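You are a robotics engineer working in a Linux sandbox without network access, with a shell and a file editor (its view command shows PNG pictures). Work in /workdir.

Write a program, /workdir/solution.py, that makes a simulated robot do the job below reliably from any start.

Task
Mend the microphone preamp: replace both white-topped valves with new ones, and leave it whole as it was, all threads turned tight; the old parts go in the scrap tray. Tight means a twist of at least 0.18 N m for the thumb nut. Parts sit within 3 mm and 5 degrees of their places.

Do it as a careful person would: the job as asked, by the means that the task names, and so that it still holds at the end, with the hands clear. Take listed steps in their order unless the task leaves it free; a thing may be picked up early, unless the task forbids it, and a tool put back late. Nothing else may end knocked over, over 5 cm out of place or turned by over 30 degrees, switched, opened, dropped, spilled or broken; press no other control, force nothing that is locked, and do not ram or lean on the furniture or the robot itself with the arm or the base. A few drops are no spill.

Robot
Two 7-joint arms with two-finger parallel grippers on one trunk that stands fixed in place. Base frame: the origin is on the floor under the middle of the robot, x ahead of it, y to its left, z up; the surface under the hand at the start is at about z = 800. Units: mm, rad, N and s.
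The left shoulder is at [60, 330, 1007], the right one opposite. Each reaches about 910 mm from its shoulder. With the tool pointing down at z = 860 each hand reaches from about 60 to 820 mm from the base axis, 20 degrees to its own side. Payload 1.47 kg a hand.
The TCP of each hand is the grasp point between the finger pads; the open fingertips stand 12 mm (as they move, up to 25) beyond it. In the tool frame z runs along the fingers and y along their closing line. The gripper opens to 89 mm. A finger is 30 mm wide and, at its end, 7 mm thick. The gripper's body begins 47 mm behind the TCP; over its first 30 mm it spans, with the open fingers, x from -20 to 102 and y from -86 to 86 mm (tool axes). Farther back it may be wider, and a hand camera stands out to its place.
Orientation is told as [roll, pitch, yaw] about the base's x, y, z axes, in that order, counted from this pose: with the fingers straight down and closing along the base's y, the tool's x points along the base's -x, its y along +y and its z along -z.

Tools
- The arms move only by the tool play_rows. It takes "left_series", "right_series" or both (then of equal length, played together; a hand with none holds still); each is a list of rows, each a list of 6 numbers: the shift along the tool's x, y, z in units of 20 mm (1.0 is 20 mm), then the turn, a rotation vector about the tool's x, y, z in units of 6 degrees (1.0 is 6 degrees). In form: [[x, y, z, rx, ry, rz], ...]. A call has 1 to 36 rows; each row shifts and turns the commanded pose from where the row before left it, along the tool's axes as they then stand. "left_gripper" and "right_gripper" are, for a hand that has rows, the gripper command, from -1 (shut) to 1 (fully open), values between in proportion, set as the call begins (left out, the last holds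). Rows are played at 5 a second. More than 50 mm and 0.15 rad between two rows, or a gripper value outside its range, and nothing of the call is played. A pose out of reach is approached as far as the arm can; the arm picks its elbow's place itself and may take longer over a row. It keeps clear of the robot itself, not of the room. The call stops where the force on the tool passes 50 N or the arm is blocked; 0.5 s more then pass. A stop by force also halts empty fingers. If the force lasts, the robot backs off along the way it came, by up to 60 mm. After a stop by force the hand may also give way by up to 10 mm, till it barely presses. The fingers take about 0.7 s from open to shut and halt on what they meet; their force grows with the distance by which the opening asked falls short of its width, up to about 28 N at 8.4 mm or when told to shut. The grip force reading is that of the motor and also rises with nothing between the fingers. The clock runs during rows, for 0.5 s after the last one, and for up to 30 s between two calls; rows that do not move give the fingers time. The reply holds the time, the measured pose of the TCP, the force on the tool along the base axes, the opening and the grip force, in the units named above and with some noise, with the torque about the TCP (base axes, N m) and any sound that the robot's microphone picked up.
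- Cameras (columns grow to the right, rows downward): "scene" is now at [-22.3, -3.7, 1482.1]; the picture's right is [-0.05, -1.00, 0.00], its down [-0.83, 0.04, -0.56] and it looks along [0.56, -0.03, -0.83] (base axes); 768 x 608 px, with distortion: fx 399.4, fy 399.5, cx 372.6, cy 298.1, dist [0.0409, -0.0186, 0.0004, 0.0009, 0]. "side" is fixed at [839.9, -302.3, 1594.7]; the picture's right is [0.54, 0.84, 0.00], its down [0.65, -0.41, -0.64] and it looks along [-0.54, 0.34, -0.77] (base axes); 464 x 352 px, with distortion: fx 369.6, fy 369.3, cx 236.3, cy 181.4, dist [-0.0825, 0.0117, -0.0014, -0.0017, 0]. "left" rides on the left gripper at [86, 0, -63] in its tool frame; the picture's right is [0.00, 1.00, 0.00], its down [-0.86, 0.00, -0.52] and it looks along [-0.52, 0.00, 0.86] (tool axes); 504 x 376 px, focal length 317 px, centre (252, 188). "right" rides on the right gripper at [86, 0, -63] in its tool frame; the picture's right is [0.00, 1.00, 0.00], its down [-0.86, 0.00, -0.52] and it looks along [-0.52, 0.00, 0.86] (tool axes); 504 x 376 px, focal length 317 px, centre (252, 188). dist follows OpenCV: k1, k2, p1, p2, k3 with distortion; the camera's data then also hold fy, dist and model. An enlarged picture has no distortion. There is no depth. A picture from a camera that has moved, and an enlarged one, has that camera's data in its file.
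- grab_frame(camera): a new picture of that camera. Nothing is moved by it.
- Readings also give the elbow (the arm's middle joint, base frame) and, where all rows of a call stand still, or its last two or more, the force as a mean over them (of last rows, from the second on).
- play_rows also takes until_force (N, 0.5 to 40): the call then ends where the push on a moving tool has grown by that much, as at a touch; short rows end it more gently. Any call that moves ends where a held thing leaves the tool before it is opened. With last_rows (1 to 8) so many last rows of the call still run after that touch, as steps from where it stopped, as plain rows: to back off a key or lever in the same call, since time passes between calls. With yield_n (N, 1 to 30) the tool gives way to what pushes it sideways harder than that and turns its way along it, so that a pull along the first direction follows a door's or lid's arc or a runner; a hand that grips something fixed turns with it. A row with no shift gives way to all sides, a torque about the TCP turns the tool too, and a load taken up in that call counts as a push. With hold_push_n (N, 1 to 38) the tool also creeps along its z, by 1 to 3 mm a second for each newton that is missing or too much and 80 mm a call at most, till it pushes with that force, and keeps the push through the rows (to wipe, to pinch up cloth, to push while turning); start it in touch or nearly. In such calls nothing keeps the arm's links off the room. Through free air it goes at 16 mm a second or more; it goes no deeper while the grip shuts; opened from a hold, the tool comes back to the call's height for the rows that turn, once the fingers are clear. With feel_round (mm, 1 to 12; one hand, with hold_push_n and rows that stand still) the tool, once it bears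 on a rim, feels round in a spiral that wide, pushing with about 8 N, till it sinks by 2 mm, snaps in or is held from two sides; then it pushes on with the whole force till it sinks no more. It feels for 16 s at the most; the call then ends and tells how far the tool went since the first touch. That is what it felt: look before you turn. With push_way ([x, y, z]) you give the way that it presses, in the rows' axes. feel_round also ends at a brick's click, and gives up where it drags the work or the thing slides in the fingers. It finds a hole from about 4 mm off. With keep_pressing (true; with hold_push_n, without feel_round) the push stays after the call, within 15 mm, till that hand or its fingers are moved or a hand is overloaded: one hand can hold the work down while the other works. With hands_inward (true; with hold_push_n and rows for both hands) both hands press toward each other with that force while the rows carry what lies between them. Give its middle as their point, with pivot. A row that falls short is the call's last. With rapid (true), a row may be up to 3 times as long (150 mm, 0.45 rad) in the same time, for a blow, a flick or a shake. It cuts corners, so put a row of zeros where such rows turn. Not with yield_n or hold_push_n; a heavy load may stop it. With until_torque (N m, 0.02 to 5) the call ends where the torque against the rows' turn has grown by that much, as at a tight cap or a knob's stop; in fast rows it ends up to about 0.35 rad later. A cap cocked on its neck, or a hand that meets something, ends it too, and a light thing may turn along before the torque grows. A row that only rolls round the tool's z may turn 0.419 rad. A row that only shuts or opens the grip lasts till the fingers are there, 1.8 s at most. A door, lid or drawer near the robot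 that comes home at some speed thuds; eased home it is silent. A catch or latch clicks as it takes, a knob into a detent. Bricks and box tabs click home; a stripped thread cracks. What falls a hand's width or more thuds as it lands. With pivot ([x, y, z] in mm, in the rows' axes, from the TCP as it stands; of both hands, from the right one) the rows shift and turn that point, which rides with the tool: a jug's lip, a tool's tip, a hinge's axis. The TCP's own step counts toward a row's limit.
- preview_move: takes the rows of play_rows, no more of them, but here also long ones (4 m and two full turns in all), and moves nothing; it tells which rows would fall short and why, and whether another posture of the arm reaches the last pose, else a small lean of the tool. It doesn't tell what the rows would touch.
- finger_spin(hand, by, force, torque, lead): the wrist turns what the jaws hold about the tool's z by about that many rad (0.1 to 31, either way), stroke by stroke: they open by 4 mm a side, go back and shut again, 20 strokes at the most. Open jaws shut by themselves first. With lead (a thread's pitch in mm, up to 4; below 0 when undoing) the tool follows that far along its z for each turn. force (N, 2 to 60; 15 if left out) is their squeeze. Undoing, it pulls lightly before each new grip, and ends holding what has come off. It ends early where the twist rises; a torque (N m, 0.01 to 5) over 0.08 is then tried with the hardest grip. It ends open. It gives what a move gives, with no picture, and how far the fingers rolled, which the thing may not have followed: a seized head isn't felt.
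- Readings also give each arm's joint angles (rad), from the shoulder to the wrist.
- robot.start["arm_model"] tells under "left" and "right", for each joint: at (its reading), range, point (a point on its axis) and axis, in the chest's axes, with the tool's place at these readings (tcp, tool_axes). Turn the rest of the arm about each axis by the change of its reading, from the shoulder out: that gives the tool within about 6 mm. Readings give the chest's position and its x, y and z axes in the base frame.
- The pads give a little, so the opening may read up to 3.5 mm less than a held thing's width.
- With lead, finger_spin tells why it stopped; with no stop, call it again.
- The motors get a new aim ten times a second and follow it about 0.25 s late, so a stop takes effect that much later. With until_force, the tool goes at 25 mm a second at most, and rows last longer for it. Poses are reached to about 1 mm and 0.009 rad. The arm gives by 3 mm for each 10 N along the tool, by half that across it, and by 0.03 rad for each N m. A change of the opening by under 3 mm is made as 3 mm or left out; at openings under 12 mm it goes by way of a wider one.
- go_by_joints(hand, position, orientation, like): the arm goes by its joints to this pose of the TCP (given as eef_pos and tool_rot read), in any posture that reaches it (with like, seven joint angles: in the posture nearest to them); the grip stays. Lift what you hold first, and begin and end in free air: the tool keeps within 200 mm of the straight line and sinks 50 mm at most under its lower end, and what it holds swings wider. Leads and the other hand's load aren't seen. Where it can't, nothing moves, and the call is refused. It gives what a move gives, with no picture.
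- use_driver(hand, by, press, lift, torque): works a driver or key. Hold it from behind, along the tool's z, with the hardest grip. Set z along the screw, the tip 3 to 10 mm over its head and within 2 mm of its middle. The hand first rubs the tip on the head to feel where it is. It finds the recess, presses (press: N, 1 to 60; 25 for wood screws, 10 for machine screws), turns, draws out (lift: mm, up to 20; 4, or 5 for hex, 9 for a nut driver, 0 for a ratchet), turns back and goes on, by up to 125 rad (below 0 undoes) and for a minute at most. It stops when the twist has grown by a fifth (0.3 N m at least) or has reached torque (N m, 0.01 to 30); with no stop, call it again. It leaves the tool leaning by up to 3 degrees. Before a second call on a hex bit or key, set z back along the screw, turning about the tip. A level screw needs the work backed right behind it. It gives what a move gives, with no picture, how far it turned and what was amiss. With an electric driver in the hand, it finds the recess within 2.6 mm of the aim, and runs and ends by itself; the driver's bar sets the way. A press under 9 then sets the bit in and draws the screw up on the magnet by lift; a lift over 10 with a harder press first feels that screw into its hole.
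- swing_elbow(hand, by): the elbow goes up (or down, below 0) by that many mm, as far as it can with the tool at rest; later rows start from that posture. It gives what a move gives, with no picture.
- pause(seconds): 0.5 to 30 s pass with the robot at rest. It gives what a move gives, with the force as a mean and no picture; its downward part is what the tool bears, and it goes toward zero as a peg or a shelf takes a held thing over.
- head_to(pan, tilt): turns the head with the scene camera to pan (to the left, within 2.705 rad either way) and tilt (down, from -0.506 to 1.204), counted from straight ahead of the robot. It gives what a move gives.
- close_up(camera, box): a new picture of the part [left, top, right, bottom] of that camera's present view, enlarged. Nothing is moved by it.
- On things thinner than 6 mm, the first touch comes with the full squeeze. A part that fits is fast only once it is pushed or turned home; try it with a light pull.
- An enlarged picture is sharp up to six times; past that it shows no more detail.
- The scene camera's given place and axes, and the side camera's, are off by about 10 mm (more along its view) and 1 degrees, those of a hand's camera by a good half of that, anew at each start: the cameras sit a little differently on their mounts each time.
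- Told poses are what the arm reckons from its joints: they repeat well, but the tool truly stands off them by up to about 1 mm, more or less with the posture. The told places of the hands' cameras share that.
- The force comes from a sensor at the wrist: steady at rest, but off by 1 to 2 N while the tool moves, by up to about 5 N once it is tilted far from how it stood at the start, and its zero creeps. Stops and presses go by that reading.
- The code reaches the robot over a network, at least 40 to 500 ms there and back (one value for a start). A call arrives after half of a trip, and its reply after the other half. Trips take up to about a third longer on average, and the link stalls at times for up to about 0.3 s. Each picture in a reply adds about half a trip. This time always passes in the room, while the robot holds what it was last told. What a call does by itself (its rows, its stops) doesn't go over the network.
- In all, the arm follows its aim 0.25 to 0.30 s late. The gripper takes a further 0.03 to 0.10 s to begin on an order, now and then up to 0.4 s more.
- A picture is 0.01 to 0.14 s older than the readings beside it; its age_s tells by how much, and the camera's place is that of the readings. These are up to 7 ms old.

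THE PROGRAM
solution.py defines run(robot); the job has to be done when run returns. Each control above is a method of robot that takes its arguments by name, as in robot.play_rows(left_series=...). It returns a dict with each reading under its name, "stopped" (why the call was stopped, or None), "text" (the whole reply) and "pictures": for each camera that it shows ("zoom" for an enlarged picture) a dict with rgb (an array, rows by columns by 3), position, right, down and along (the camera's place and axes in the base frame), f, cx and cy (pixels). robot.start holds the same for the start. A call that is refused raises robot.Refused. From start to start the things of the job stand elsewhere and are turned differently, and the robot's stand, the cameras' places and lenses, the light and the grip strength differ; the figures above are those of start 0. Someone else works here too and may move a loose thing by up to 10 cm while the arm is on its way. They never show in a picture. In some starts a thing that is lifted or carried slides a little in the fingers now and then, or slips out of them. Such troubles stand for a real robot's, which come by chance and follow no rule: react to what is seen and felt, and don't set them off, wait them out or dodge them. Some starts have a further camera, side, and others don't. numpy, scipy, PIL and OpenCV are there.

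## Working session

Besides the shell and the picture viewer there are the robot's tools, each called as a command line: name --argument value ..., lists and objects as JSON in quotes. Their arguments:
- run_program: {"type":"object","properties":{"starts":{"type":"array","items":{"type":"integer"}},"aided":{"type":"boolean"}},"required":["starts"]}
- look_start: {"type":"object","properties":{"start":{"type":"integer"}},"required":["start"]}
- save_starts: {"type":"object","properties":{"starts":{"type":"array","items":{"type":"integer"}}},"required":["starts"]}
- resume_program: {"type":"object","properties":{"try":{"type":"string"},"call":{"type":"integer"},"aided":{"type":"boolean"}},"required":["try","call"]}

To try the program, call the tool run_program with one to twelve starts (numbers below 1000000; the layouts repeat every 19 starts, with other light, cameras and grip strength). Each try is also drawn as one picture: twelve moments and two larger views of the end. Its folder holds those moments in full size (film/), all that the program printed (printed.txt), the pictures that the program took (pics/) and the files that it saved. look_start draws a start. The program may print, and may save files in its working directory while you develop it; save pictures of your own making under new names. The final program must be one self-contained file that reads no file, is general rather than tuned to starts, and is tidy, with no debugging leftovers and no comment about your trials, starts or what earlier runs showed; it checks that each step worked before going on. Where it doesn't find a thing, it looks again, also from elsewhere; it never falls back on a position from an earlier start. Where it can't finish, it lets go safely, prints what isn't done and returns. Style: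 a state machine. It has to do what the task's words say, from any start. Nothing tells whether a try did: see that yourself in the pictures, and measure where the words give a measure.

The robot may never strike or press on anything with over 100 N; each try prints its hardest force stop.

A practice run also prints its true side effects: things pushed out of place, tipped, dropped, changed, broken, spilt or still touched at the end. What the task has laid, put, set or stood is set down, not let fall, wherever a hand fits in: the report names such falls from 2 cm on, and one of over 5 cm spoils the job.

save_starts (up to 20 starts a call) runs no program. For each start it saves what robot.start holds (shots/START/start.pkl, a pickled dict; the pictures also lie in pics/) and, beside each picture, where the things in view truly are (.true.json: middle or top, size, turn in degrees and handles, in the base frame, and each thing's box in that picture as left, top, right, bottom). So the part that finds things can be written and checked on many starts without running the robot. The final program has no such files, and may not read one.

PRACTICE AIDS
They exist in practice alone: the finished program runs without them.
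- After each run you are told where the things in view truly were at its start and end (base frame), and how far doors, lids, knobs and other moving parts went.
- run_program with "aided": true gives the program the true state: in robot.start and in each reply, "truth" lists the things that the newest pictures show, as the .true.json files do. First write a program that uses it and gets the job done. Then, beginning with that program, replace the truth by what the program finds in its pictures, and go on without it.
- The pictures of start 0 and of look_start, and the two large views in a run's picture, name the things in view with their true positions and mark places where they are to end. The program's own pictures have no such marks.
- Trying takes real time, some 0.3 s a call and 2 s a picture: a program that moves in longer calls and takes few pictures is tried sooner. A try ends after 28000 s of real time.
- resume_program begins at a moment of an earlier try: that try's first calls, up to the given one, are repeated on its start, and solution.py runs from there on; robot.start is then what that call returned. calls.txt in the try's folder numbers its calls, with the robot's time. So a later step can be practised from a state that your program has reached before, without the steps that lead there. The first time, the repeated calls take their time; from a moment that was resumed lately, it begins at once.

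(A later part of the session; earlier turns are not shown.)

run_program --starts '[112,113,114,115,116,117,118,119,120,121]' --aided true

```text
start 112: the program ran to its end; ended at 1171 s after 440 calls; force stops 0; side effects: none; picture: runs/039_start112/film.png
truly, at the start (base frame, mm): microphone preamp middle [400.0, -12.0, 869.0], turned 178.0 degrees; valve guard middle [401.0, 12.0, 889.0], turned 178.0 degrees; silver-topped valve middle [615.0, 143.0, 811.0], turned 127.0 degrees; silver-topped valve middle [561.0, 25.0, 811.0], turned 72.0 degrees; thumb nut middle [401.0, 12.0, 934.0], turned 178.0 degrees; scrap tray top [355.0, 120.0, 803.0], turned 180.0 degrees; soldering iron middle [352.0, -252.0, 841.0], turned -90.0 degrees; circuit board middle [510.0, -170.0, 850.0], turned -180.0 degrees; circuit board holder middle [510.0, -170.0, 823.0], turned -180.0 degrees; soldering iron cord middle [297.0, -220.0, 809.0]; soldering iron rest middle [350.0, -250.0, 825.0], turned -90.0 degrees; solder wire reel middle [540.0, -268.0, 831.0], turned -90.0 degrees; scrap tray middle [355.0, 120.0, 815.0], turned 180.0 degrees; tip temperature knob middle [352.0, -401.0, 846.0], turned to 0.0 degrees (shut 0.0, open 270.0); solder reel stand middle [565.0, -268.0, 833.0], turned -90.0 degrees; soldering station power switch middle [420.0, -399.0, 841.0], turned to -0.0 degrees (shut 0.0, open 48.0)
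truly, at the end (base frame, mm): microphone preamp middle [400.0, -12.0, 869.0], turned 178.0 degrees; valve guard middle [400.0, 13.0, 889.0], turned 178.0 degrees; silver-topped valve middle [374.0, 13.0, 884.0], turned 165.0 degrees; silver-topped valve middle [470.0, 10.0, 884.0], turned -162.0 degrees; thumb nut middle [401.0, 12.0, 934.0], turned -60.0 degrees; white-topped valve middle [329.0, 116.0, 814.0], turned 134.0 degrees; white-topped valve middle [375.0, 114.0, 814.0], turned 149.0 degrees; scrap tray top [355.0, 120.0, 803.0], turned -180.0 degrees; soldering iron middle [352.0, -252.0, 841.0], turned -90.0 degrees; soldering iron cord middle [297.0, -220.0, 809.0]; soldering iron rest middle [350.0, -250.0, 825.0], turned -90.0 degrees; tip temperature knob middle [352.0, -401.0, 846.0], turned to 0.0 degrees (shut 0.0, open 270.0); soldering station power switch middle [420.0, -399.0, 841.0], turned to -0.0 degrees (shut 0.0, open 48.0); soldering station middle [380.0, -480.0, 857.0], turned -180.0 degrees; circuit board middle [510.0, -170.0, 850.0], turned -180.0 degrees; circuit board holder middle [510.0, -170.0, 823.0], turned -180.0 degrees
truly, parts that move: tip temperature knob turns from 0 (shut) to 270 (open) degrees: 0 at the start, 0 to 0 on the way, 0 at the end; soldering station power switch turns from 0 (shut) to 48 (open) degrees: -0 at the start, -0 to -0 on the way, -0 at the end; lead tester test button slides from 0 (shut) to 3 (open) mm: -0 at the start, -0 to -0 on the way, -0 at the end
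INJECT screw_on [574.8  35.1 847.7]
screw_on: the nut slipped from the fingers
fetch_nut: the nut was not between the fingers
The preamp is mended.

start 113: the program ran to its end; ended at 1170 s after 478 calls; force stops 0; side effects: none; picture: runs/039_start113/film.png
truly, at the start (base frame, mm): microphone preamp middle [526.0, -126.0, 869.0], turned -176.0 degrees; valve guard middle [525.0, -102.0, 889.0], turned -176.0 degrees; silver-topped valve middle [553.0, 58.0, 811.0], turned 2.0 degrees; silver-topped valve middle [654.0, -4.0, 810.0], turned -25.0 degrees; thumb nut middle [525.0, -102.0, 934.0], turned -176.0 degrees; scrap tray top [405.0, 20.0, 803.0], turned 180.0 degrees; soldering iron middle [402.0, -352.0, 841.0], turned -90.0 degrees; soldering iron cord middle [347.0, -320.0, 809.0]; soldering iron rest middle [400.0, -350.0, 825.0], turned -90.0 degrees; circuit board middle [560.0, -270.0, 850.0], turned 180.0 degrees; scrap tray middle [405.0, 20.0, 815.0], turned 180.0 degrees; circuit board holder middle [560.0, -270.0, 823.0], turned 180.0 degrees
truly, at the end (base frame, mm): microphone preamp middle [526.0, -126.0, 869.0], turned -176.0 degrees; valve guard middle [524.0, -102.0, 889.0], turned -175.0 degrees; silver-topped valve middle [497.0, -104.0, 884.0], turned 170.0 degrees; silver-topped valve middle [593.0, -96.0, 884.0], turned -134.0 degrees; thumb nut middle [525.0, -102.0, 934.0], turned 169.0 degrees; white-topped valve middle [377.0, 26.0, 814.0], turned 15.0 degrees; white-topped valve middle [431.0, 26.0, 814.0], turned 165.0 degrees; scrap tray top [405.0, 20.0, 803.0], turned 180.0 degrees; soldering iron middle [402.0, -352.0, 841.0], turned -90.0 degrees; soldering iron cord middle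 [347.0, -320.0, 809.0]; soldering iron rest middle [400.0, -350.0, 825.0], turned -90.0 degrees; tip temperature knob middle [402.0, -501.0, 846.0], turned to 0.0 degrees (shut 0.0, open 270.0); soldering station power switch middle [470.0, -499.0, 841.0], turned to -0.0 degrees (shut 0.0, open 48.0); soldering station middle [430.0, -580.0, 857.0], turned 180.0 degrees; circuit board middle [560.0, -270.0, 850.0], turned 180.0 degrees; circuit board holder middle [560.0, -270.0, 823.0], turned 180.0 degrees
truly, parts that move: lead tester test button slides from 0 (shut) to 3 (open) mm: -0 at the start, -0 to -0 on the way, -0 at the end; tip temperature knob turns from 0 (shut) to 270 (open) degrees: 0 at the start, 0 to 0 on the way, 0 at the end; soldering station power switch turns from 0 (shut) to 48 (open) degrees: -0 at the start, -0 to -0 on the way, -0 at the end
fetch_nut: the nut slipped from the fingers
INJECT screw_on [368.6 -92.7 875.1]
screw_on: the nut slipped from the fingers
The preamp is mended.

start 114: the program ran to its end; ended at 913 s after 414 calls; force stops 0; side effects: none; picture: runs/039_start114/film.png
truly, at the start (base frame, mm): microphone preamp middle [387.0, -68.0, 869.0], turned -180.0 degrees; valve guard middle [387.0, -44.0, 889.0], turned -180.0 degrees; silver-topped valve middle [485.0, 115.0, 811.0], turned 18.0 degrees; silver-topped valve middle [657.0, 7.0, 811.0], turned -14.0 degrees; thumb nut middle [387.0, -44.0, 934.0], turned -180.0 degrees; scrap tray top [355.0, 70.0, 803.0], turned 180.0 degrees; soldering iron middle [352.0, -302.0, 841.0], turned -90.0 degrees; circuit board middle [510.0, -220.0, 850.0], turned 180.0 degrees; soldering iron cord middle [297.0, -270.0, 809.0];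 soldering iron rest middle [350.0, -300.0, 825.0], turned -90.0 degrees; scrap tray middle [355.0, 70.0, 815.0], turned 180.0 degrees; circuit board holder middle [510.0, -220.0, 823.0], turned 180.0 degrees; tip temperature knob middle [352.0, -451.0, 846.0], turned to 0.0 degrees (shut 0.0, open 270.0); soldering station power switch middle [420.0, -449.0, 841.0], turned to -0.0 degrees (shut 0.0, open 48.0)
truly, at the end (base frame, mm): microphone preamp middle [387.0, -68.0, 869.0], turned -180.0 degrees; valve guard middle [388.0, -45.0, 889.0], turned 180.0 degrees; silver-topped valve middle [360.0, -44.0, 884.0], turned -178.0 degrees; silver-topped valve middle [456.0, -44.0, 884.0], turned -179.0 degrees; thumb nut middle [518.0, -74.0, 807.0], turned -44.0 degrees; white-topped valve middle [323.0, 65.0, 814.0], turned -44.0 degrees; white-topped valve middle [371.0, 65.0, 814.0], turned -30.0 degrees; scrap tray top [355.0, 70.0, 803.0], turned -180.0 degrees; soldering iron middle [352.0, -302.0, 841.0], turned -90.0 degrees; soldering iron cord middle [297.0, -270.0, 809.0]; soldering iron rest middle [350.0, -300.0, 825.0], turned -90.0 degrees; tip temperature knob middle [352.0, -451.0, 846.0], turned to 0.0 degrees (shut 0.0, open 270.0); soldering station power switch middle [420.0, -449.0, 841.0], turned to -0.0 degrees (shut 0.0, open 48.0); soldering station middle [380.0, -530.0, 857.0], turned 180.0 degrees; circuit board middle [510.0, -220.0, 850.0], turned 180.0 degrees; circuit board holder middle [510.0, -220.0, 823.0], turned 180.0 degrees
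truly, parts that move: tip temperature knob turns from 0 (shut) to 270 (open) degrees: 0 at the start, 0 to 0 on the way, 0 at the end; soldering station power switch turns from 0 (shut) to 48 (open) degrees: -0 at the start, -0 to -0 on the way, -0 at the end; lead tester test button slides from 0 (shut) to 3 (open) mm: -0 at the start, -0 to -0 on the way, -0 at the end
fetch_guard: the guard is not where it was
INJECT screw_on [517.5 -90.  960.4]
screw_on: the nut slipped from the fingers
fetch_nut: no hand gets at the nut
fetch_nut: no hand gets at the nut
fetch_nut: no hand gets at the nut
fetch_nut: no hand gets at the nut
fetch_nut: no hand gets at the nut
fetch_nut: no hand gets at the nut
fetch_nut: no hand gets at the nut
fetch_nut: no hand gets at the nut
fetch_nut: no hand gets at the nut
fetch_nut: no hand gets at the nut
fetch_nut: no hand gets at the nut
Not done: the thumb nut is not back on and tight.

start 115: the program ran to its end; ended at 1205 s after 461 calls; force stops 0; side effects: none; picture: runs/039_start115/film.png
truly, at the start (base frame, mm): microphone preamp middle [515.0, -119.0, 869.0], turned 180.0 degrees; valve guard middle [515.0, -94.0, 889.0], turned 180.0 degrees; silver-topped valve middle [670.0, -5.0, 811.0], turned -92.0 degrees; silver-topped valve middle [542.0, -94.0, 884.0], turned 180.0 degrees; silver-topped valve middle [567.0, -21.0, 811.0], turned -19.0 degrees; silver-topped valve middle [446.0, -94.0, 884.0], turned 180.0 degrees; thumb nut middle [515.0, -94.0, 934.0], turned 180.0 degrees; white-topped valve middle [584.0, -94.0, 884.0], turned 180.0 degrees; white-topped valve middle [488.0, -94.0, 884.0], turned 180.0 degrees; scrap tray top [455.0, 20.0, 803.0], turned 180.0 degrees; scrap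 tray middle [455.0, 20.0, 815.0], turned 180.0 degrees; soldering iron middle [452.0, -352.0, 841.0], turned -90.0 degrees; soldering iron cord middle [397.0, -320.0, 809.0]; soldering iron rest middle [450.0, -350.0, 825.0], turned -90.0 degrees; valve holder middle [600.0, 20.0, 808.0], turned 180.0 degrees; circuit board middle [610.0, -270.0, 850.0], turned 180.0 degrees
truly, at the end (base frame, mm): microphone preamp middle [515.0, -118.0, 869.0], turned 180.0 degrees; valve guard middle [515.0, -95.0, 889.0], turned 180.0 degrees; silver-topped valve middle [584.0, -94.0, 884.0], turned -180.0 degrees; silver-topped valve middle [488.0, -94.0, 884.0], turned -180.0 degrees; thumb nut middle [515.0, -94.0, 934.0], turned 161.0 degrees; white-topped valve middle [481.0, 13.0, 814.0], turned -165.0 degrees; white-topped valve middle [430.0, 18.0, 814.0], turned 165.0 degrees; scrap tray top [455.0, 20.0, 803.0], turned -180.0 degrees; soldering iron cord middle [397.0, -320.0, 809.0]; soldering iron middle [452.0, -352.0, 841.0], turned -90.0 degrees; soldering iron rest middle [450.0, -350.0, 825.0], turned -90.0 degrees; tip temperature knob middle [452.0, -501.0, 846.0], turned to 0.0 degrees (shut 0.0, open 270.0); soldering station power switch middle [520.0, -499.0, 841.0], turned to -0.0 degrees (shut 0.0, open 48.0); soldering station middle [480.0, -580.0, 857.0], turned 180.0 degrees
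truly, parts that move: lead tester test button slides from 0 (shut) to 3 (open) mm: -0 at the start, -0 to -0 on the way, -0 at the end; tip temperature knob turns from 0 (shut) to 270 (open) degrees: 0 at the start, 0 to 0 on the way, 0 at the end; soldering station power switch turns from 0 (shut) to 48 (open) degrees: -0 at the start, -0 to -0 on the way, -0 at the end
INJECT stow_nut [514.3 -94.1 987.1]
stow_nut: the nut slipped from the fingers
The preamp is mended.

start 116: the program ran to its end; ended at 1184 s after 435 calls; force stops 0; side effects: none; picture: runs/039_start116/film.png
truly, at the start (base frame, mm): microphone preamp middle [536.0, -29.0, 869.0], turned 177.0 degrees; valve guard middle [538.0, -4.0, 889.0], turned 177.0 degrees; silver-topped valve middle [393.0, 47.0, 811.0], turned 135.0 degrees; silver-topped valve middle [332.0, 44.0, 811.0], turned -172.0 degrees; thumb nut middle [538.0, -4.0, 934.0], turned 177.0 degrees; scrap tray top [415.0, 114.0, 803.0], turned -2.0 degrees; soldering iron middle [402.0, -252.0, 841.0], turned -90.0 degrees; soldering iron cord middle [347.0, -220.0, 809.0]; soldering iron rest middle [400.0, -250.0, 825.0], turned -90.0 degrees; circuit board middle [560.0, -170.0, 850.0], turned 180.0 degrees; scrap tray middle [415.0, 114.0, 815.0], turned -2.0 degrees; circuit board holder middle [560.0, -170.0, 823.0], turned 180.0 degrees; tip temperature knob middle [402.0, -401.0, 846.0], turned to 0.0 degrees (shut 0.0, open 270.0); valve holder middle [550.0, 120.0, 808.0], turned 180.0 degrees; soldering station power switch middle [470.0, -399.0, 841.0], turned to -0.0 degrees (shut 0.0, open 48.0); solder wire reel middle [590.0, -268.0, 831.0], turned -90.0 degrees
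truly, at the end (base frame, mm): microphone preamp middle [536.0, -29.0, 869.0], turned 177.0 degrees; valve guard middle [538.0, -4.0, 889.0], turned 178.0 degrees; silver-topped valve middle [606.0, -7.0, 884.0], turned -168.0 degrees; silver-topped valve middle [511.0, -3.0, 884.0], turned 146.0 degrees; thumb nut middle [538.0, -4.0, 934.0], turned -12.0 degrees; white-topped valve middle [440.0, 118.0, 814.0], turned -32.0 degrees; white-topped valve middle [387.0, 121.0, 814.0], turned 12.0 degrees; scrap tray top [415.0, 114.0, 803.0], turned -2.0 degrees; soldering iron middle [402.0, -252.0, 841.0], turned -90.0 degrees; soldering iron cord middle [347.0, -220.0, 809.0]; tip temperature knob middle [402.0, -401.0, 846.0], turned to 0.0 degrees (shut 0.0, open 270.0); soldering iron rest middle [400.0, -250.0, 825.0], turned -90.0 degrees; soldering station power switch middle [470.0, -399.0, 841.0], turned to -0.0 degrees (shut 0.0, open 48.0); soldering station middle [430.0, -480.0, 857.0], turned 180.0 degrees; circuit board middle [560.0, -170.0, 850.0], turned 180.0 degrees; scrap tray middle [415.0, 114.0, 815.0], turned -2.0 degrees
truly, parts that move: tip temperature knob turns from 0 (shut) to 270 (open) degrees: 0 at the start, 0 to 0 on the way, 0 at the end; soldering station power switch turns from 0 (shut) to 48 (open) degrees: -0 at the start, -0 to -0 on the way, -0 at the end; lead tester test button slides from 0 (shut) to 3 (open) mm: -0 at the start, -0 to -0 on the way, -0 at the end
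INJECT screw_on [351.7 -40.3 873.6]
screw_on: the nut slipped from the fingers
The preamp is mended.

start 117: the program ran to its end; ended at 1444 s after 492 calls; force stops 0; side effects: none; picture: runs/039_start117/film.png
truly, at the start (base frame, mm): microphone preamp middle [490.0, -66.0, 869.0], turned -174.0 degrees; valve guard middle [488.0, -42.0, 889.0], turned -174.0 degrees; silver-topped valve middle [331.0, -32.0, 811.0], turned 83.0 degrees; silver-topped valve middle [514.0, -39.0, 884.0], turned -174.0 degrees; silver-topped valve middle [282.0, -88.0, 811.0], turned 51.0 degrees; silver-topped valve middle [419.0, -50.0, 884.0], turned -174.0 degrees; thumb nut middle [488.0, -42.0, 934.0], turned -174.0 degrees; white-topped valve middle [556.0, -34.0, 884.0], turned -174.0 degrees; white-topped valve middle [461.0, -45.0, 884.0], turned -174.0 degrees; scrap tray top [355.0, 70.0, 803.0], turned 180.0 degrees; scrap tray middle [355.0, 70.0, 815.0], turned 180.0 degrees; soldering iron middle [352.0, -302.0, 841.0], turned -90.0 degrees; valve holder middle [500.0, 70.0, 808.0], turned 180.0 degrees; circuit board middle [510.0, -220.0, 850.0], turned 180.0 degrees; soldering iron cord middle [297.0, -270.0, 809.0]; soldering iron rest middle [350.0, -300.0, 825.0], turned -90.0 degrees
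truly, at the end (base frame, mm): microphone preamp middle [490.0, -66.0, 869.0], turned -173.0 degrees; valve guard middle [488.0, -41.0, 889.0], turned -173.0 degrees; silver-topped valve middle [556.0, -34.0, 884.0], turned -161.0 degrees; silver-topped valve middle [514.0, -39.0, 884.0], turned -173.0 degrees; silver-topped valve middle [461.0, -45.0, 884.0], turned -158.0 degrees; thumb nut middle [487.0, -42.0, 934.0], turned -157.0 degrees; white-topped valve middle [342.0, 76.0, 814.0], turned 178.0 degrees; white-topped valve middle [383.0, 75.0, 814.0], turned 150.0 degrees; scrap tray top [355.0, 70.0, 803.0], turned -180.0 degrees; soldering iron middle [352.0, -302.0, 841.0], turned -90.0 degrees; soldering iron cord middle [297.0, -270.0, 809.0]; soldering iron rest middle [350.0, -300.0, 825.0], turned -90.0 degrees; tip temperature knob middle [352.0, -451.0, 846.0], turned to 0.0 degrees (shut 0.0, open 270.0); soldering station power switch middle [420.0, -449.0, 841.0], turned to -0.0 degrees (shut 0.0, open 48.0); soldering station middle [380.0, -530.0, 857.0], turned 180.0 degrees; circuit board middle [510.0, -220.0, 850.0], turned 180.0 degrees
truly, parts that move: tip temperature knob turns from 0 (shut) to 270 (open) degrees: 0 at the start, 0 to 0 on the way, 0 at the end; lead tester test button slides from 0 (shut) to 3 (open) mm: -0 at the start, -0 to -0 on the way, -0 at the end; soldering station power switch turns from 0 (shut) to 48 (open) degrees: -0 at the start, -0 to -0 on the way, -0 at the end
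INJECT screw_on [656.1 -11.5 902.1]
screw_on: the nut slipped from the fingers
fetch_nut: the nut slipped from the fingers
The preamp is mended.

start 118: the program ran to its end; ended at 1056 s after 381 calls; force stops 0; side effects: none; picture: runs/039_start118/film.png
truly, at the start (base frame, mm): microphone preamp middle [409.0, -58.0, 869.0], turned 179.0 degrees; valve guard middle [409.0, -34.0, 889.0], turned 179.0 degrees; silver-topped valve middle [595.0, 47.0, 811.0], turned -132.0 degrees; silver-topped valve middle [436.0, -34.0, 884.0], turned 179.0 degrees; silver-topped valve middle [555.0, -57.0, 811.0], turned -146.0 degrees; silver-topped valve middle [340.0, -32.0, 884.0], turned 179.0 degrees; thumb nut middle [409.0, -34.0, 934.0], turned 179.0 degrees; white-topped valve middle [478.0, -35.0, 884.0], turned 179.0 degrees; white-topped valve middle [382.0, -33.0, 884.0], turned 179.0 degrees; scrap tray top [355.0, 70.0, 803.0], turned 180.0 degrees; soldering iron middle [352.0, -302.0, 841.0], turned -90.0 degrees; circuit board middle [510.0, -220.0, 850.0], turned 180.0 degrees; scrap tray middle [355.0, 70.0, 815.0], turned 180.0 degrees; soldering iron cord middle [297.0, -270.0, 809.0]; soldering iron rest middle [350.0, -300.0, 825.0], turned -90.0 degrees; circuit board holder middle [510.0, -220.0, 823.0], turned 180.0 degrees
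truly, at the end (base frame, mm): microphone preamp middle [409.0, -58.0, 869.0], turned 179.0 degrees; valve guard middle [410.0, -34.0, 889.0], turned 179.0 degrees; silver-topped valve middle [478.0, -35.0, 884.0], turned 179.0 degrees; silver-topped valve middle [436.0, -34.0, 884.0], turned 179.0 degrees; silver-topped valve middle [382.0, -33.0, 884.0], turned -180.0 degrees; silver-topped valve middle [340.0, -32.0, 884.0], turned 179.0 degrees; thumb nut middle [409.0, -33.0, 934.0], turned -135.0 degrees; white-topped valve middle [329.0, 67.0, 814.0], turned -44.0 degrees; white-topped valve middle [378.0, 65.0, 814.0], turned -1.0 degrees; scrap tray top [355.0, 70.0, 803.0], turned 180.0 degrees; soldering iron middle [352.0, -302.0, 841.0], turned -90.0 degrees; soldering iron cord middle [297.0, -270.0, 809.0]; soldering iron rest middle [350.0, -300.0, 825.0], turned -90.0 degrees; tip temperature knob middle [352.0, -451.0, 846.0], turned to 0.0 degrees (shut 0.0, open 270.0); soldering station power switch middle [420.0, -449.0, 841.0], turned to -0.0 degrees (shut 0.0, open 48.0); soldering station middle [380.0, -530.0, 857.0], turned 180.0 degrees
truly, parts that move: lead tester test button slides from 0 (shut) to 3 (open) mm: -0 at the start, -0 to -0 on the way, -0 at the end; tip temperature knob turns from 0 (shut) to 270 (open) degrees: 0 at the start, 0 to 0 on the way, 0 at the end; soldering station power switch turns from 0 (shut) to 48 (open) degrees: -0 at the start, -0 to -0 on the way, -0 at the end
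INJECT stow_nut [410.2 -32.7 988.3]
stow_nut: the nut slipped from the fingers
The preamp is mended.

start 119: the program ran to its end; ended at 1113 s after 384 calls; force stops 0; side effects: none; picture: runs/039_start119/film.png
truly, at the start (base frame, mm): microphone preamp middle [373.0, 36.0, 869.0], turned 178.0 degrees; valve guard middle [374.0, 61.0, 889.0], turned 178.0 degrees; silver-topped valve middle [432.0, 214.0, 811.0], turned -36.0 degrees; silver-topped valve middle [401.0, 60.0, 884.0], turned 178.0 degrees; silver-topped valve middle [542.0, 150.0, 811.0], turned -111.0 degrees; silver-topped valve middle [305.0, 64.0, 884.0], turned 178.0 degrees; thumb nut middle [374.0, 61.0, 934.0], turned 178.0 degrees; white-topped valve middle [443.0, 58.0, 884.0], turned 178.0 degrees; white-topped valve middle [347.0, 62.0, 884.0], turned 178.0 degrees; scrap tray top [305.0, 170.0, 803.0], turned 180.0 degrees; circuit board middle [460.0, -120.0, 850.0], turned 180.0 degrees; circuit board holder middle [460.0, -120.0, 823.0], turned 180.0 degrees; solder wire reel middle [490.0, -218.0, 831.0], turned -90.0 degrees; lead tester test button middle [660.0, -90.0, 856.0], slid to -0.0 (shut 0.0, open 3.0); soldering iron middle [302.0, -202.0, 841.0], turned -90.0 degrees; solder reel stand middle [515.0, -218.0, 833.0], turned -90.0 degrees
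truly, at the end (base frame, mm): microphone preamp middle [373.0, 37.0, 869.0], turned 178.0 degrees; valve guard middle [373.0, 62.0, 889.0], turned 178.0 degrees; silver-topped valve middle [347.0, 62.0, 884.0], turned 176.0 degrees; silver-topped valve middle [443.0, 59.0, 884.0], turned 178.0 degrees; thumb nut middle [374.0, 61.0, 934.0], turned 110.0 degrees; white-topped valve middle [277.0, 168.0, 814.0], turned -59.0 degrees; white-topped valve middle [328.0, 156.0, 814.0], turned 120.0 degrees; scrap tray top [305.0, 170.0, 803.0], turned 180.0 degrees; soldering iron middle [302.0, -202.0, 841.0], turned -90.0 degrees; soldering iron cord middle [247.0, -170.0, 809.0]; soldering iron rest middle [300.0, -200.0, 825.0], turned -90.0 degrees; tip temperature knob middle [302.0, -351.0, 846.0], turned to 0.0 degrees (shut 0.0, open 270.0); soldering station power switch middle [370.0, -349.0, 841.0], turned to -0.0 degrees (shut 0.0, open 48.0); soldering station middle [330.0, -430.0, 857.0], turned 180.0 degrees; circuit board middle [460.0, -120.0, 850.0], turned 180.0 degrees; circuit board holder middle [460.0, -120.0, 823.0], turned 180.0 degrees
truly, parts that move: lead tester test button slides from 0 (shut) to 3 (open) mm: -0 at the start, -0 to -0 on the way, -0 at the end; tip temperature knob turns from 0 (shut) to 270 (open) degrees: 0 at the start, 0 to 0 on the way, 0 at the end; soldering station power switch turns from 0 (shut) to 48 (open) degrees: -0 at the start, -0 to -0 on the way, -0 at the end
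INJECT screw_on [542.8 112.3 848.1]
screw_on: the nut slipped from the fingers
The preamp is mended.

start 120: the program ran to its end; ended at 875 s after 353 calls; force stops 0; side effects: preamp valve0 broken; picture: runs/039_start120/film.png
truly, at the start (base frame, mm): microphone preamp middle [415.0, -169.0, 869.0], turned -180.0 degrees; valve guard middle [415.0, -144.0, 889.0], turned -180.0 degrees; silver-topped valve middle [460.0, 28.0, 811.0], turned 40.0 degrees; silver-topped valve middle [442.0, -144.0, 884.0], turned -180.0 degrees; silver-topped valve middle [686.0, -158.0, 810.0], turned -18.0 degrees; silver-topped valve middle [346.0, -144.0, 884.0], turned -180.0 degrees; thumb nut middle [415.0, -144.0, 934.0], turned -180.0 degrees; white-topped valve middle [484.0, -144.0, 884.0], turned -180.0 degrees; white-topped valve middle [388.0, -144.0, 884.0], turned -180.0 degrees; scrap tray top [355.0, -30.0, 803.0], turned 180.0 degrees; soldering iron middle [352.0, -402.0, 841.0], turned -90.0 degrees; scrap tray middle [355.0, -30.0, 815.0], turned 180.0 degrees; soldering iron cord middle [297.0, -370.0, 809.0]; circuit board middle [510.0, -320.0, 850.0], turned -180.0 degrees; soldering iron rest middle [350.0, -400.0, 825.0], turned -90.0 degrees; circuit board holder middle [510.0, -320.0, 823.0], turned -180.0 degrees
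truly, at the end (base frame, mm): microphone preamp middle [415.0, -168.0, 869.0], turned 180.0 degrees; valve guard middle [544.0, -43.0, 837.0], turned -180.0 degrees; silver-topped valve middle [7945.0, -10571.0, -59993.0], turned 172.0 degrees; silver-topped valve middle [442.0, -144.0, 884.0], turned 180.0 degrees; silver-topped valve middle [388.0, -144.0, 884.0], turned 138.0 degrees; silver-topped valve middle [346.0, -144.0, 884.0], turned 180.0 degrees; thumb nut middle [429.0, 21.0, 807.0], turned 68.0 degrees; white-topped valve middle [385.0, -27.0, 814.0], turned 160.0 degrees; white-topped valve middle [327.0, -33.0, 814.0], turned 150.0 degrees; scrap tray top [350.0, -29.0, 803.0], turned -179.0 degrees; soldering iron middle [351.0, -382.0, 841.0], turned -93.0 degrees; soldering iron cord middle [297.0, -367.0, 808.0]; soldering iron rest middle [350.0, -373.0, 825.0], turned -91.0 degrees; tip temperature knob middle [352.0, -551.0, 846.0], turned to 0.0 degrees (shut 0.0, open 270.0); circuit board middle [510.0, -320.0, 850.0], turned -180.0 degrees; soldering station power switch middle [420.0, -549.0, 841.0], turned to -0.0 degrees (shut 0.0, open 48.0)
truly, parts that move: lead tester test button slides from 0 (shut) to 3 (open) mm: -0 at the start, -0 to -0 on the way, -0 at the end; tip temperature knob turns from 0 (shut) to 270 (open) degrees: 0 at the start, 0 to 0 on the way, 0 at the end; soldering station power switch turns from 0 (shut) to 48 (open) degrees: -0 at the start, -0 to -0 on the way, -0 at the end
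INJECT stow_nut [ 447.3 -104.1  968.9]
stow_nut: the nut slipped from the fingers
fetch_valve: the left hand fell short of its aim
fetch_valve: the left hand fell short of its aim
fetch_valve: the left hand fell short of its aim
recover: the left hand was stopped: stopped in row 3 (left hand): the held thing left the tool; the commanded pose is now the measured one
fetch_valve: the valve is not where it was
fetch_valve: no hand gets at the valve
fetch_valve: no hand gets at the valve
fetch_valve: no hand gets at the valve
fetch_valve: no hand gets at the valve
fetch_valve: no hand gets at the valve
fetch_valve: no hand gets at the valve
fetch_valve: no hand gets at the valve
Not done: the new valves are not both in their sockets; the guard is not back on; the thumb nut is not back on and tight.

start 121: the program ran to its end; ended at 1139 s after 397 calls; force stops 0; side effects: none; picture: runs/039_start121/film.png
truly, at the start (base frame, mm): microphone preamp middle [515.0, -119.0, 869.0], turned 180.0 degrees; valve guard middle [515.0, -94.0, 889.0], turned 180.0 degrees; silver-topped valve middle [665.0, -92.0, 811.0], turned -100.0 degrees; silver-topped valve middle [542.0, -94.0, 884.0], turned 180.0 degrees; silver-topped valve middle [689.0, 60.0, 811.0], turned 28.0 degrees; silver-topped valve middle [446.0, -94.0, 884.0], turned 180.0 degrees; thumb nut middle [515.0, -94.0, 934.0], turned 180.0 degrees; white-topped valve middle [584.0, -94.0, 884.0], turned 180.0 degrees; white-topped valve middle [488.0, -94.0, 884.0], turned 180.0 degrees; scrap tray top [455.0, 20.0, 803.0], turned 180.0 degrees; scrap tray middle [455.0, 20.0, 815.0], turned 180.0 degrees; soldering iron middle [452.0, -352.0, 841.0], turned -90.0 degrees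; valve holder middle [600.0, 20.0, 808.0], turned 180.0 degrees; soldering iron cord middle [397.0, -320.0, 809.0]; soldering iron rest middle [450.0, -350.0, 825.0], turned -90.0 degrees; circuit board middle [610.0, -270.0, 850.0], turned 180.0 degrees
truly, at the end (base frame, mm): microphone preamp middle [515.0, -118.0, 869.0], turned -180.0 degrees; valve guard middle [515.0, -94.0, 889.0], turned -180.0 degrees; silver-topped valve middle [584.0, -94.0, 884.0], turned 175.0 degrees; silver-topped valve middle [488.0, -94.0, 884.0], turned 179.0 degrees; thumb nut middle [515.0, -94.0, 934.0], turned -169.0 degrees; white-topped valve middle [482.0, 15.0, 814.0], turned -165.0 degrees; white-topped valve middle [431.0, 15.0, 814.0], turned 165.0 degrees; scrap tray top [455.0, 20.0, 803.0], turned -180.0 degrees; soldering iron cord middle [397.0, -320.0, 809.0]; soldering iron middle [452.0, -352.0, 841.0], turned -90.0 degrees; soldering iron rest middle [450.0, -350.0, 825.0], turned -90.0 degrees; tip temperature knob middle [452.0, -501.0, 846.0], turned to 0.0 degrees (shut 0.0, open 270.0); soldering station power switch middle [520.0, -499.0, 841.0], turned to -0.0 degrees (shut 0.0, open 48.0); soldering station middle [480.0, -580.0, 857.0], turned 180.0 degrees
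truly, parts that move: lead tester test button slides from 0 (shut) to 3 (open) mm: -0 at the start, -0 to -0 on the way, -0 at the end; tip temperature knob turns from 0 (shut) to 270 (open) degrees: 0 at the start, 0 to 0 on the way, 0 at the end; soldering station power switch turns from 0 (shut) to 48 (open) degrees: -0 at the start, -0 to -0 on the way, -0 at the end
INJECT screw_on [680.9 -28.8 850.8]
screw_on: the nut slipped from the fingers
The preamp is mended.
```

```bash
cd /workdir; grep "=====\|TROUBLE" runs/039_start120/log.txt | tr '\n' ';' | cut -c1-2200; echo; n=$(grep -n "TROUBLE the left hand fell" runs/039_start120/log.txt | head -1 | cut -d: -f1); sed -n "$((n-22)),$((n+62))p" runs/039_start120/log.txt | cut -c1-230
```

```text
===== locate call 0 uuuu;===== calibrate call 1 uuuu;===== survey call 52 uuuu;===== fetch_nut call 72 uuuu;===== stow_nut call 84 uuuu;TROUBLE the nut slipped from the fingers;===== recover call 87 uuuu;===== inspect call 89 uuuu;===== survey call 94 uuuu;===== fetch_guard call 131 uuuu;===== stow_guard call 141 uuuu;===== inspect call 148 uuuu;===== pull call 153 soso;===== scrap call 161 seso;===== check_tray call 173 seso;===== pull call 177 seso;===== scrap call 185 sese;===== check_tray call 197 sese;===== fetch_valve call 201 sese;===== hand_over call 219 sese;===== insert call 237 sese;===== fetch_valve call 264 snse;===== make_room call 264 snse;===== fetch_valve call 264 snse;TROUBLE the left hand fell short of its aim;===== recover call 272 snse;===== fetch_valve call 275 snse;TROUBLE the left hand fell short of its aim;===== recover call 283 snse;===== fetch_valve call 286 snse;TROUBLE the left hand fell short of its aim;===== recover call 294 snse;TROUBLE the left hand was stopped: stopped in row 3 (left hand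): the held thing left the tool; the commanded pose is now the measured one;===== recover call 296 snse;===== fetch_valve call 298 snse;TROUBLE the valve is not where it was;===== recover call 302 snse;===== inspect call 304 snse;===== survey call 307 ssse;===== fetch_valve call 347 ssse;TROUBLE no hand gets at the valve;===== recover call 347 ssse;===== fetch_valve call 349 ssse;TROUBLE no hand gets at the valve;===== recover call 349 ssse;===== fetch_valve call 349 ssse;TROUBLE no hand gets at the valve;===== recover call 349 ssse;===== fetch_valve call 349 ssse;TROUBLE no hand gets at the valve;===== recover call 349 ssse;===== fetch_valve call 349 ssse;TROUBLE no hand gets at the valve;===== recover call 349 ssse;===== fetch_valve call 349 ssse;TROUBLE no hand gets at the valve;===== recover call 349 ssse;===== fetch_valve call 349 ssse;TROUBLE no hand gets at the valve;===== give_up call 349 ssse;===== finish call 349 ssse;

254 638s play_r l serie=2 [388.7, -147.1, 918.3] w 21.2 F [0.5, -0.1, 0.5] el [212, 233, 1243]    q [0.37, 0.51, 0.74, 1.64, -0.37, 1.13, 1.2]
255 639s play_r l serie=2 [388.6, -142.7, 917.9] w 21.2 F [0.6, -0.1, 0.6] el [211, 235, 1245]    q [0.36, 0.5, 0.74, 1.65, -0.37, 1.13, 1.2]
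256 640s play_r l serie=2 [388.7, -142.7, 918.2] w 21.2 F [0.6, 0.0, 0.6] el [211, 234, 1243]    q [0.36, 0.51, 0.74, 1.64, -0.36, 1.14, 1.19]
257 642s play_r l serie=9 force=2.5 [387.8, -142.8, 915.3] w 21.2 F [0.5, -0.3, 1.3] el [211, 234, 1243]   stopped in row 9 (left hand): the force on the tool changed by as much as was asked; the commanded pose now lies on the row
258 644s play_r l serie=5 force=2.5 [387.9, -142.9, 915.3] w 21.2 F [0.5, 0.0, 1.6] el [211, 234, 1243]   stopped in row 5 (left hand): the force on the tool changed by as much as was asked; the commanded pose now lies on the row'
259 648s play_r l serie=13 n=4 [388.3, -143.2, 914.6] w 21.2 F [-0.2, -1.3, 4.0] el [210, 235, 1245]    q [0.36, 0.5, 0.73, 1.66, -0.36, 1.12, 1.19]
260 650s play_r l serie=8 n=2 n=1 [388.4, -142.9, 915.1] w 21.2 F [0.5, -0.2, 1.4] el [211, 234, 1245]    q [0.37, 0.5, 0.73, 1.66, -0.36, 1.13, 1.19]
261 653s play_r l serie=10 n=18 n=1 [387.3, -143.7, 908.6] w 21.2 F [-0.9, 0.9, 17.6] el [212, 232, 1243]  heard: snap  q [0.37, 0.51, 0.73, 1.67, -0.37, 1.1, 1.2]
262 655s play_r l serie=8 n=2 n=1 [387.2, -143.5, 908.6] w 21.2 F [0.7, -0.2, 3.2] el [211, 233, 1244]    q [0.37, 0.5, 0.72, 1.68, -0.37, 1.1, 1.2]
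263 657s play_r l serie=3 gripp=-0.19 [387.1, -143.5, 907.7] w 36.0 F [0.6, -0.1, 0.5] el [211, 234, 1245]    q [0.36, 0.5, 0.73, 1.69, -0.36, 1.08, 1.19]
264 658s play_r l serie=4 [387.5, -142.9, 953.0] w 36.0 F [0.4, -0.3, 0.4] el [200, 238, 1254]    q [0.36, 0.45, 0.74, 1.61, -0.32, 1.19, 1.16]
===== fetch_valve call 264 snse
===== make_room call 264 snse
===== fetch_valve call 264 snse
265 666s play_r l serie=6 gripp=1.0 [368.7, -184.7, 964.9] w 88.8 F [0.8, 0.9, 0.0] el [192, 243, 1259]    q [0.34, 0.43, 0.82, 1.68, -0.35, 1.0, 0.9]
266 668s play_r l serie=6 gripp=1.0 [342.5, -248.0, 982.9] w 88.8 F [0.4, 0.0, 0.5] el [191, 239, 1258]    q [0.34, 0.44, 0.9, 1.75, -0.49, 0.72, 0.54]
267 670s play_r l serie=6 gripp=1.0 [328.4, -280.0, 992.3] w 88.8 F [0.6, 0.3, 0.7] el [197, 234, 1254]    q [0.36, 0.47, 0.92, 1.76, -0.65, 0.59, 0.42]
268 close_up left #44 microppre[415,-168,869]y180.0t0 valvegua[544,-43,837]y-180.0t0 silverval[7945,-10571,-59993]y172.0t73 silverval[442,-144,884]y180.0t0 silverval[388,-144,884]y138.0t0 silverval[346,-144,884]y180.0t0 thumbnut[4
269 675s play_r l serie=6 gripp=-0.33 [325.9, -290.2, 970.3] w 29.6 F [0.7, 0.1, 0.6] el [203, 205, 1236]    q [0.52, 0.56, 0.81, 1.6, -0.56, 0.78, 0.75]
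270 677s play_r l serie=6 gripp=-0.33 [321.9, -304.7, 937.8] w 29.6 F [0.6, -0.2, 0.7] el [204, 155, 1200]    q [0.74, 0.72, 0.65, 1.29, -0.44, 1.05, 1.26]
271 679s play_r l serie=6 gripp=-0.33 [321.4, -314.5, 870.0] w 31.2 F [0.9, -2.0, 13.6] el [214, 133, 1169]    q [0.79, 0.85, 0.6, 1.26, -0.47, 1.0, 1.48]
272 681s play_r l serie=2 gripp=-0.33 [321.6, -314.0, 869.8] w 32.8 F [2.2, -5.7, 25.4] el [214, 132, 1168]    q [0.79, 0.85, 0.6, 1.25, -0.46, 1.02, 1.47]
TROUBLE the left hand fell short of its aim
===== recover call 272 snse
273 683s play_r l serie=3 gripp=-0.13 [321.6, -313.6, 866.9] w 42.4 F [2.6, -7.6, 22.0] el [215, 133, 1167]    q [0.79, 0.85, 0.6, 1.25, -0.46, 1.01, 1.47]
274 685s play_r l serie=5 [319.8, -298.7, 894.9] w 38.8 F [0.7, -0.1, 0.2] el [210, 139, 1179]    q [0.78, 0.81, 0.61, 1.23, -0.42, 1.12, 1.45]
275 686s play_r l serie=3 [321.1, -305.9, 919.0] w 38.8 F [0.6, 0.0, 0.5] el [205, 143, 1187]    q [0.78, 0.77, 0.61, 1.23, -0.42, 1.1, 1.45]
===== fetch_valve call 275 snse
276 691s play_r l serie=6 gripp=1.0 [322.2, -297.1, 950.1] w 88.8 F [0.7, 0.1, 0.3] el [203, 177, 1219]    q [0.65, 0.64, 0.7, 1.45, -0.47, 0.93, 1.09]
277 693s play_r l serie=6 gripp=1.0 [325.5, -285.0, 982.1] w 88.8 F [0.5, 0.6, 0.8] el [198, 221, 1246]    q [0.44, 0.51, 0.86, 1.69, -0.6, 0.68, 0.58]
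278 695s play_r l serie=5 gripp=1.0 [325.7, -280.6, 992.5] w 88.8 F [0.5, -0.1, 0.6] el [193, 233, 1253]    q [0.37, 0.47, 0.91, 1.76, -0.64, 0.59, 0.41]
279 close_up left #45 microppre[415,-168,869]y180.0t0 valvegua[544,-43,837]y-180.0t0 silverval[7945,-10571,-59993]y172.0t73 silverval[442,-144,884]y180.0t0 silverval[388,-144,884]y138.0t0 silverval[346,-144,884]y180.0t0 thumbnut[4
280 700s play_r l serie=6 gripp=-0.33 [331.2, -289.6, 970.5] w 30.0 F [0.1, 0.2, 0.7] el [204, 205, 1236]    q [0.52, 0.56, 0.8, 1.59, -0.55, 0.78, 0.73]
281 702s play_r l serie=6 gripp=-0.33 [339.0, -303.1, 938.2] w 30.0 F [0.2, -0.5, -0.1] el [209, 152, 1193]    q [0.74, 0.75, 0.63, 1.24, -0.43, 1.09, 1.23]
282 704s play_r l serie=6 gripp=-0.33 [342.7, -311.3, 870.3] w 31.6 F [0.6, -1.6, 14.3] el [220, 132, 1161]    q [0.78, 0.88, 0.59, 1.2, -0.46, 1.04, 1.42]
283 705s play_r l serie=2 gripp=-0.33 [342.7, -311.2, 869.8] w 32.8 F [1.2, -6.0, 25.5] el [220, 132, 1161]    q [0.78, 0.88, 0.59, 1.2, -0.45, 1.03, 1.42]
TROUBLE the left hand fell short of its aim
===== recover call 283 snse
284 707s play_r l serie=3 gripp=-0.13 [342.9, -310.7, 867.1] w 42.0 F [1.1, -7.0, 22.0] el [221, 132, 1159]    q [0.77, 0.88, 0.59, 1.2, -0.45, 1.03, 1.42]
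285 709s play_r l serie=5 [341.3, -296.2, 895.3] w 38.8 F [0.8, -0.2, 0.4] el [213, 136, 1173]    q [0.78, 0.83, 0.59, 1.18, -0.42, 1.14, 1.41]
286 710s play_r l serie=3 [342.0, -302.7, 918.7] w 38.4 F [0.3, 0.0, 0.5] el [212, 143, 1181]    q [0.76, 0.79, 0.6, 1.19, -0.41, 1.11, 1.4]
===== fetch_valve call 286 snse
287 716s play_r l serie=6 gripp=1.0 [336.1, -295.0, 956.3] w 88.8 F [0.5, 0.1, 0.5] el [209, 179, 1215]    q [0.63, 0.65, 0.72, 1.41, -0.48, 0.96, 1.07]
288 718s play_r l serie=6 gripp=1.0 [328.9, -282.3, 982.7] w 88.8 F [0.7, 0.1, 0.5] el [199, 222, 1247]    q [0.43, 0.5, 0.86, 1.69, -0.58, 0.68, 0.56]
289 719s play_r l serie=5 gripp=1.0 [326.5, -279.1, 992.2] w 88.8 F [0.6, 0.0, 0.4] el [192, 233, 1254]    q [0.37, 0.46, 0.9, 1.77, -0.63, 0.59, 0.4]
290 close_up left #46 microppre[415,-168,869]y180.0t0 valvegua[544,-43,837]y-180.0t0 silverval[7945,-10571,-59993]y172.0t73 silverval[442,-144,884]y180.0t0 silverval[388,-144,884]y138.0t0 silverval[346,-144,884]y180.0t0 thumbnut[4
291 724s play_r l serie=6 gripp=-0.33 [325.0, -290.5, 967.2] w 29.6 F [0.7, 0.0, 0.6] el [202, 204, 1235]    q [0.53, 0.56, 0.79, 1.6, -0.55, 0.77, 0.71]
292 726s play_r l serie=6 gripp=-0.33 [322.7, -307.6, 929.2] w 29.6 F [0.3, 0.0, 1.2] el [207, 151, 1194]    q [0.74, 0.75, 0.64, 1.28, -0.44, 1.06, 1.16]
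293 729s play_r l serie=6 gripp=-0.33 [321.7, -318.6, 870.0] w 31.2 F [-1.1, -2.6, 13.7] el [201, 124, 1169]    q [0.88, 0.83, 0.46, 1.22, -0.33, 1.01, 1.29]
294 730s play_r l serie=2 gripp=-0.33 [321.9, -319.1, 868.9] w 33.2 F [-1.1, -7.6, 23.8] el [202, 123, 1169]    q [0.87, 0.84, 0.47, 1.23, -0.33, 1.0, 1.29]
TROUBLE the left hand fell short of its aim
===== recover call 294 snse
295 736s play_r l serie=3 gripp=-0.12 [323.5, -310.4, 850.2] w 43.2 F [1.7, -3.4, 6.2] el [203, 119, 1162]    q [0.88, 0.86, 0.45, 1.22, -0.33, 1.02, 1.29]
296 738s play_r l serie=5 [323.7, -303.9, 876.4] w 38.4 F [0.5, 0.1, 0.6] el [200, 127, 1174]   stopped in row 3 (left hand): the held thing left the tool; the commanded pose is now the measured one q [0.87, 0.81, 0.46, 1.22, -0.3
TROUBLE the left hand was stopped: stopped in row 3 (left hand): the held thing left the tool; the commanded pose is now the measured one
===== recover call 296 snse
297 739s play_r l serie=3 gripp=-0.0 [323.5, -304.0, 876.0] w 44.8 F [0.5, 0.0, 0.1] el [200, 127, 1173]    q [0.87, 0.82, 0.46, 1.22, -0.31, 1.08, 1.28]
298 741s play_r l serie=5 [324.2, -298.0, 926.3] w 44.8 F [0.5, 0.1, 0.3] el [194, 135, 1187]    q [0.87, 0.76, 0.47, 1.17, -0.28, 1.18, 1.26]
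===== fetch_valve call 298 snse
299 746s play_r l serie=6 gripp=1.0 [325.6, -291.7, 955.0] w 88.8 F [1.5, 0.5, 0.0] el [189, 171, 1224]    q [0.75, 0.6, 0.55, 1.41, -0.33, 0.96, 0.93]
300 748s play_r l serie=6 gripp=1.0 [327.3, -282.5, 983.5] w 88.8 F [0.9, 0.4, 0.0] el [174, 213, 1256]    q [0.59, 0.43, 0.66, 1.7, -0.41, 0.64, 0.44]
301 750s play_r l serie=5 gripp=1.0 [327.2, -279.6, 992.3] w 88.8 F [0.5, 0.2, 0.5] el [170, 225, 1263]    q [0.54, 0.39, 0.69, 1.78, -0.45, 0.54, 0.29]
302 close_up left #47 microppre[415,-168,869]y180.0t0 valvegua[544,-43,837]y-180.0t0 silverval[7945,-10571,-59993]y172.0t73 silverval[442,-144,884]y180.0t0 silverval[388,-144,884]y138.0t0 silverval[346,-144,884]y180.0t0 thumbnut[4
TROUBLE the valve is not where it was
===== recover call 302 snse
303 752s play_r l serie=3 gripp=1.0 [327.2, -279.6, 992.2] w 88.8 F [0.5, 0.3, 0.5] el [170, 225, 1263]    q [0.54, 0.39, 0.69, 1.78, -0.45, 0.54, 0.29]
304 753s play_r l serie=5 [316.5, -256.2, 1035.3] w 88.8 F [1.1, 0.5, 0.3] el [142, 250, 1281]    q [0.45, 0.25, 0.77, 1.82, -0.31, 0.61, 0.21]
===== inspect call 304 snse
305 755s play_r l serie=5 gripp=1.0 [372.4, -146.9, 1043.8] w 88.8 F [0.9, 0.3, 0.0] el [70, 291, 1302]    q [0.24, -0.07, 0.74, 2.09, 0.08, 0.56, -0.05]
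306 757s play_r l serie=4 gripp=1.0 [390.2, -110.8, 1046.9] w 88.8 F [0.7, 0.1, 0.4] el [49, 299, 1303]    q [0.23, -0.15, 0.68, 2.15, 0.17, 0.57, -0.12]
307 close_up left #48 microppre[415,-168,869]y180.0t0 valvegua[544,-43,837]y-180.0t0 silverval[7945,-10571,-59993]y172.0t73 silverval[442,-144,884]y180.0t0 silverval[388,-144,884]y138.0t0 silverval[346,-144,884]y180.0t0 thumbnut[4
===== survey call 307 ssse
308 760s play_r l serie=7 gripp=1.0 [309.6, -98.9, 1050.3] w 88.8 F [0.5, 0.0, 0.3] el [-36, 299, 1287]    q [0.12, -0.43, 0.92, 2.23, 0.1, 0.73, 0.49]
309 762s play_r l serie=6 gripp=1.0 [260.8, -92.3, 1052.2] w 88.8 F [0.4, 0.1, 0.1] el [-83, 298, 1265]    q [0.09, -0.59, 1.03, 2.22, 0.12, 0.87, 0.81]
310 grab_frame left #49 microppre[415,-168,869]y180.0t0 valvegua[544,-43,837]y-180.0t0 silverval[7945,-10571,-59993]y172.0t73 silverval[442,-144,884]y180.0t0 silverval[388,-144,884]y138.0t0 silverval[346,-144,884]y180.0t0 thumbnut
311 764s play_r l serie=4 gripp=1.0 [346.5, -92.7, 1051.9] w 88.8 F [0.7, 0.2, 0.4] el [-29, 272, 1285]    q [-0.12, -0.41, 1.1, 2.15, -0.01, 0.78, 0.76]
312 767s play_r l serie=4 gripp=1.0 [391.0, -92.6, 1052.4] w 88.8 F [0.4, 0.1, 0.2] el [8, 265, 1293]    q [-0.27, -0.29, 1.19, 2.08, -0.11, 0.75, 0.76]
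313 grab_frame left #50 microppre[415,-168,869]y180.0t0 valvegua[544,-43,837]y-180.0t0 silverval[7945,-10571,-59993]y172.0t73 silverval[442,-144,884]y180.0t0 silverval[388,-144,884]y138.0t0 silverval[346,-144,884]y180.0t0 thumbnut
314 769s play_r l serie=4 gripp=1.0 [477.1, -92.7, 1053.4] w 88.8 F [0.6, 0.0, 0.8] el [62, 236, 1289]    q [-1.04, -0.23, 1.82, 1.9, -0.11, 0.72, 0.65]
315 770s play_r l serie=4 gripp=1.0 [520.2, -93.4, 1052.9] w 88.8 F [0.4, 0.2, 0.1] el [75, 201, 1275]    q [-1.3, -0.35, 1.98, 1.79, 0.08, 0.72, 0.47]
316 grab_frame left #51 microppre[415,-168,869]y180.0t0 valvegua[544,-43,837]y-180.0t0 silverval[7945,-10571,-59993]y172.0t73 silverval[442,-144,884]y180.0t0 silverval[388,-144,884]y138.0t0 silverval[346,-144,884]y180.0t0 thumbnut
317 772s play_r l serie=4 gripp=1.0 [607.0, -93.9, 1052.9] w 88.8 F [0.5, -0.1, 0.4] el [127, 155, 1237]    q [-1.71, -0.57, 2.19, 1.48, 0.34, 0.8, 0.25]
318 774s play_r l serie=4 gripp=1.0 [650.5, -94.1, 1052.8] w 88.8 F [0.5, 0.2, 0.1] el [163, 145, 1214]    q [-1.9, -0.67, 2.28, 1.29, 0.39, 0.86, 0.2]
319 grab_frame left #52 microppre[415,-168,869]y180.0t0 valvegua[544,-43,837]y-180.0t0 silverval[7945,-10571,-59993]y172.0t73 silverval[442,-144,884]y180.0t0 silverval[388,-144,884]y138.0t0 silverval[346,-144,884]y180.0t0 thumbnut
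320 776s play_r l serie=7 gripp=1.0 [728.4, -64.1, 1053.6] w 88.8 F [0.5, 0.0, 0.4] el [235, 152, 1168]    q [-2.2, -0.87, 2.36, 0.9, 0.51, 1.0, 0.11]
```

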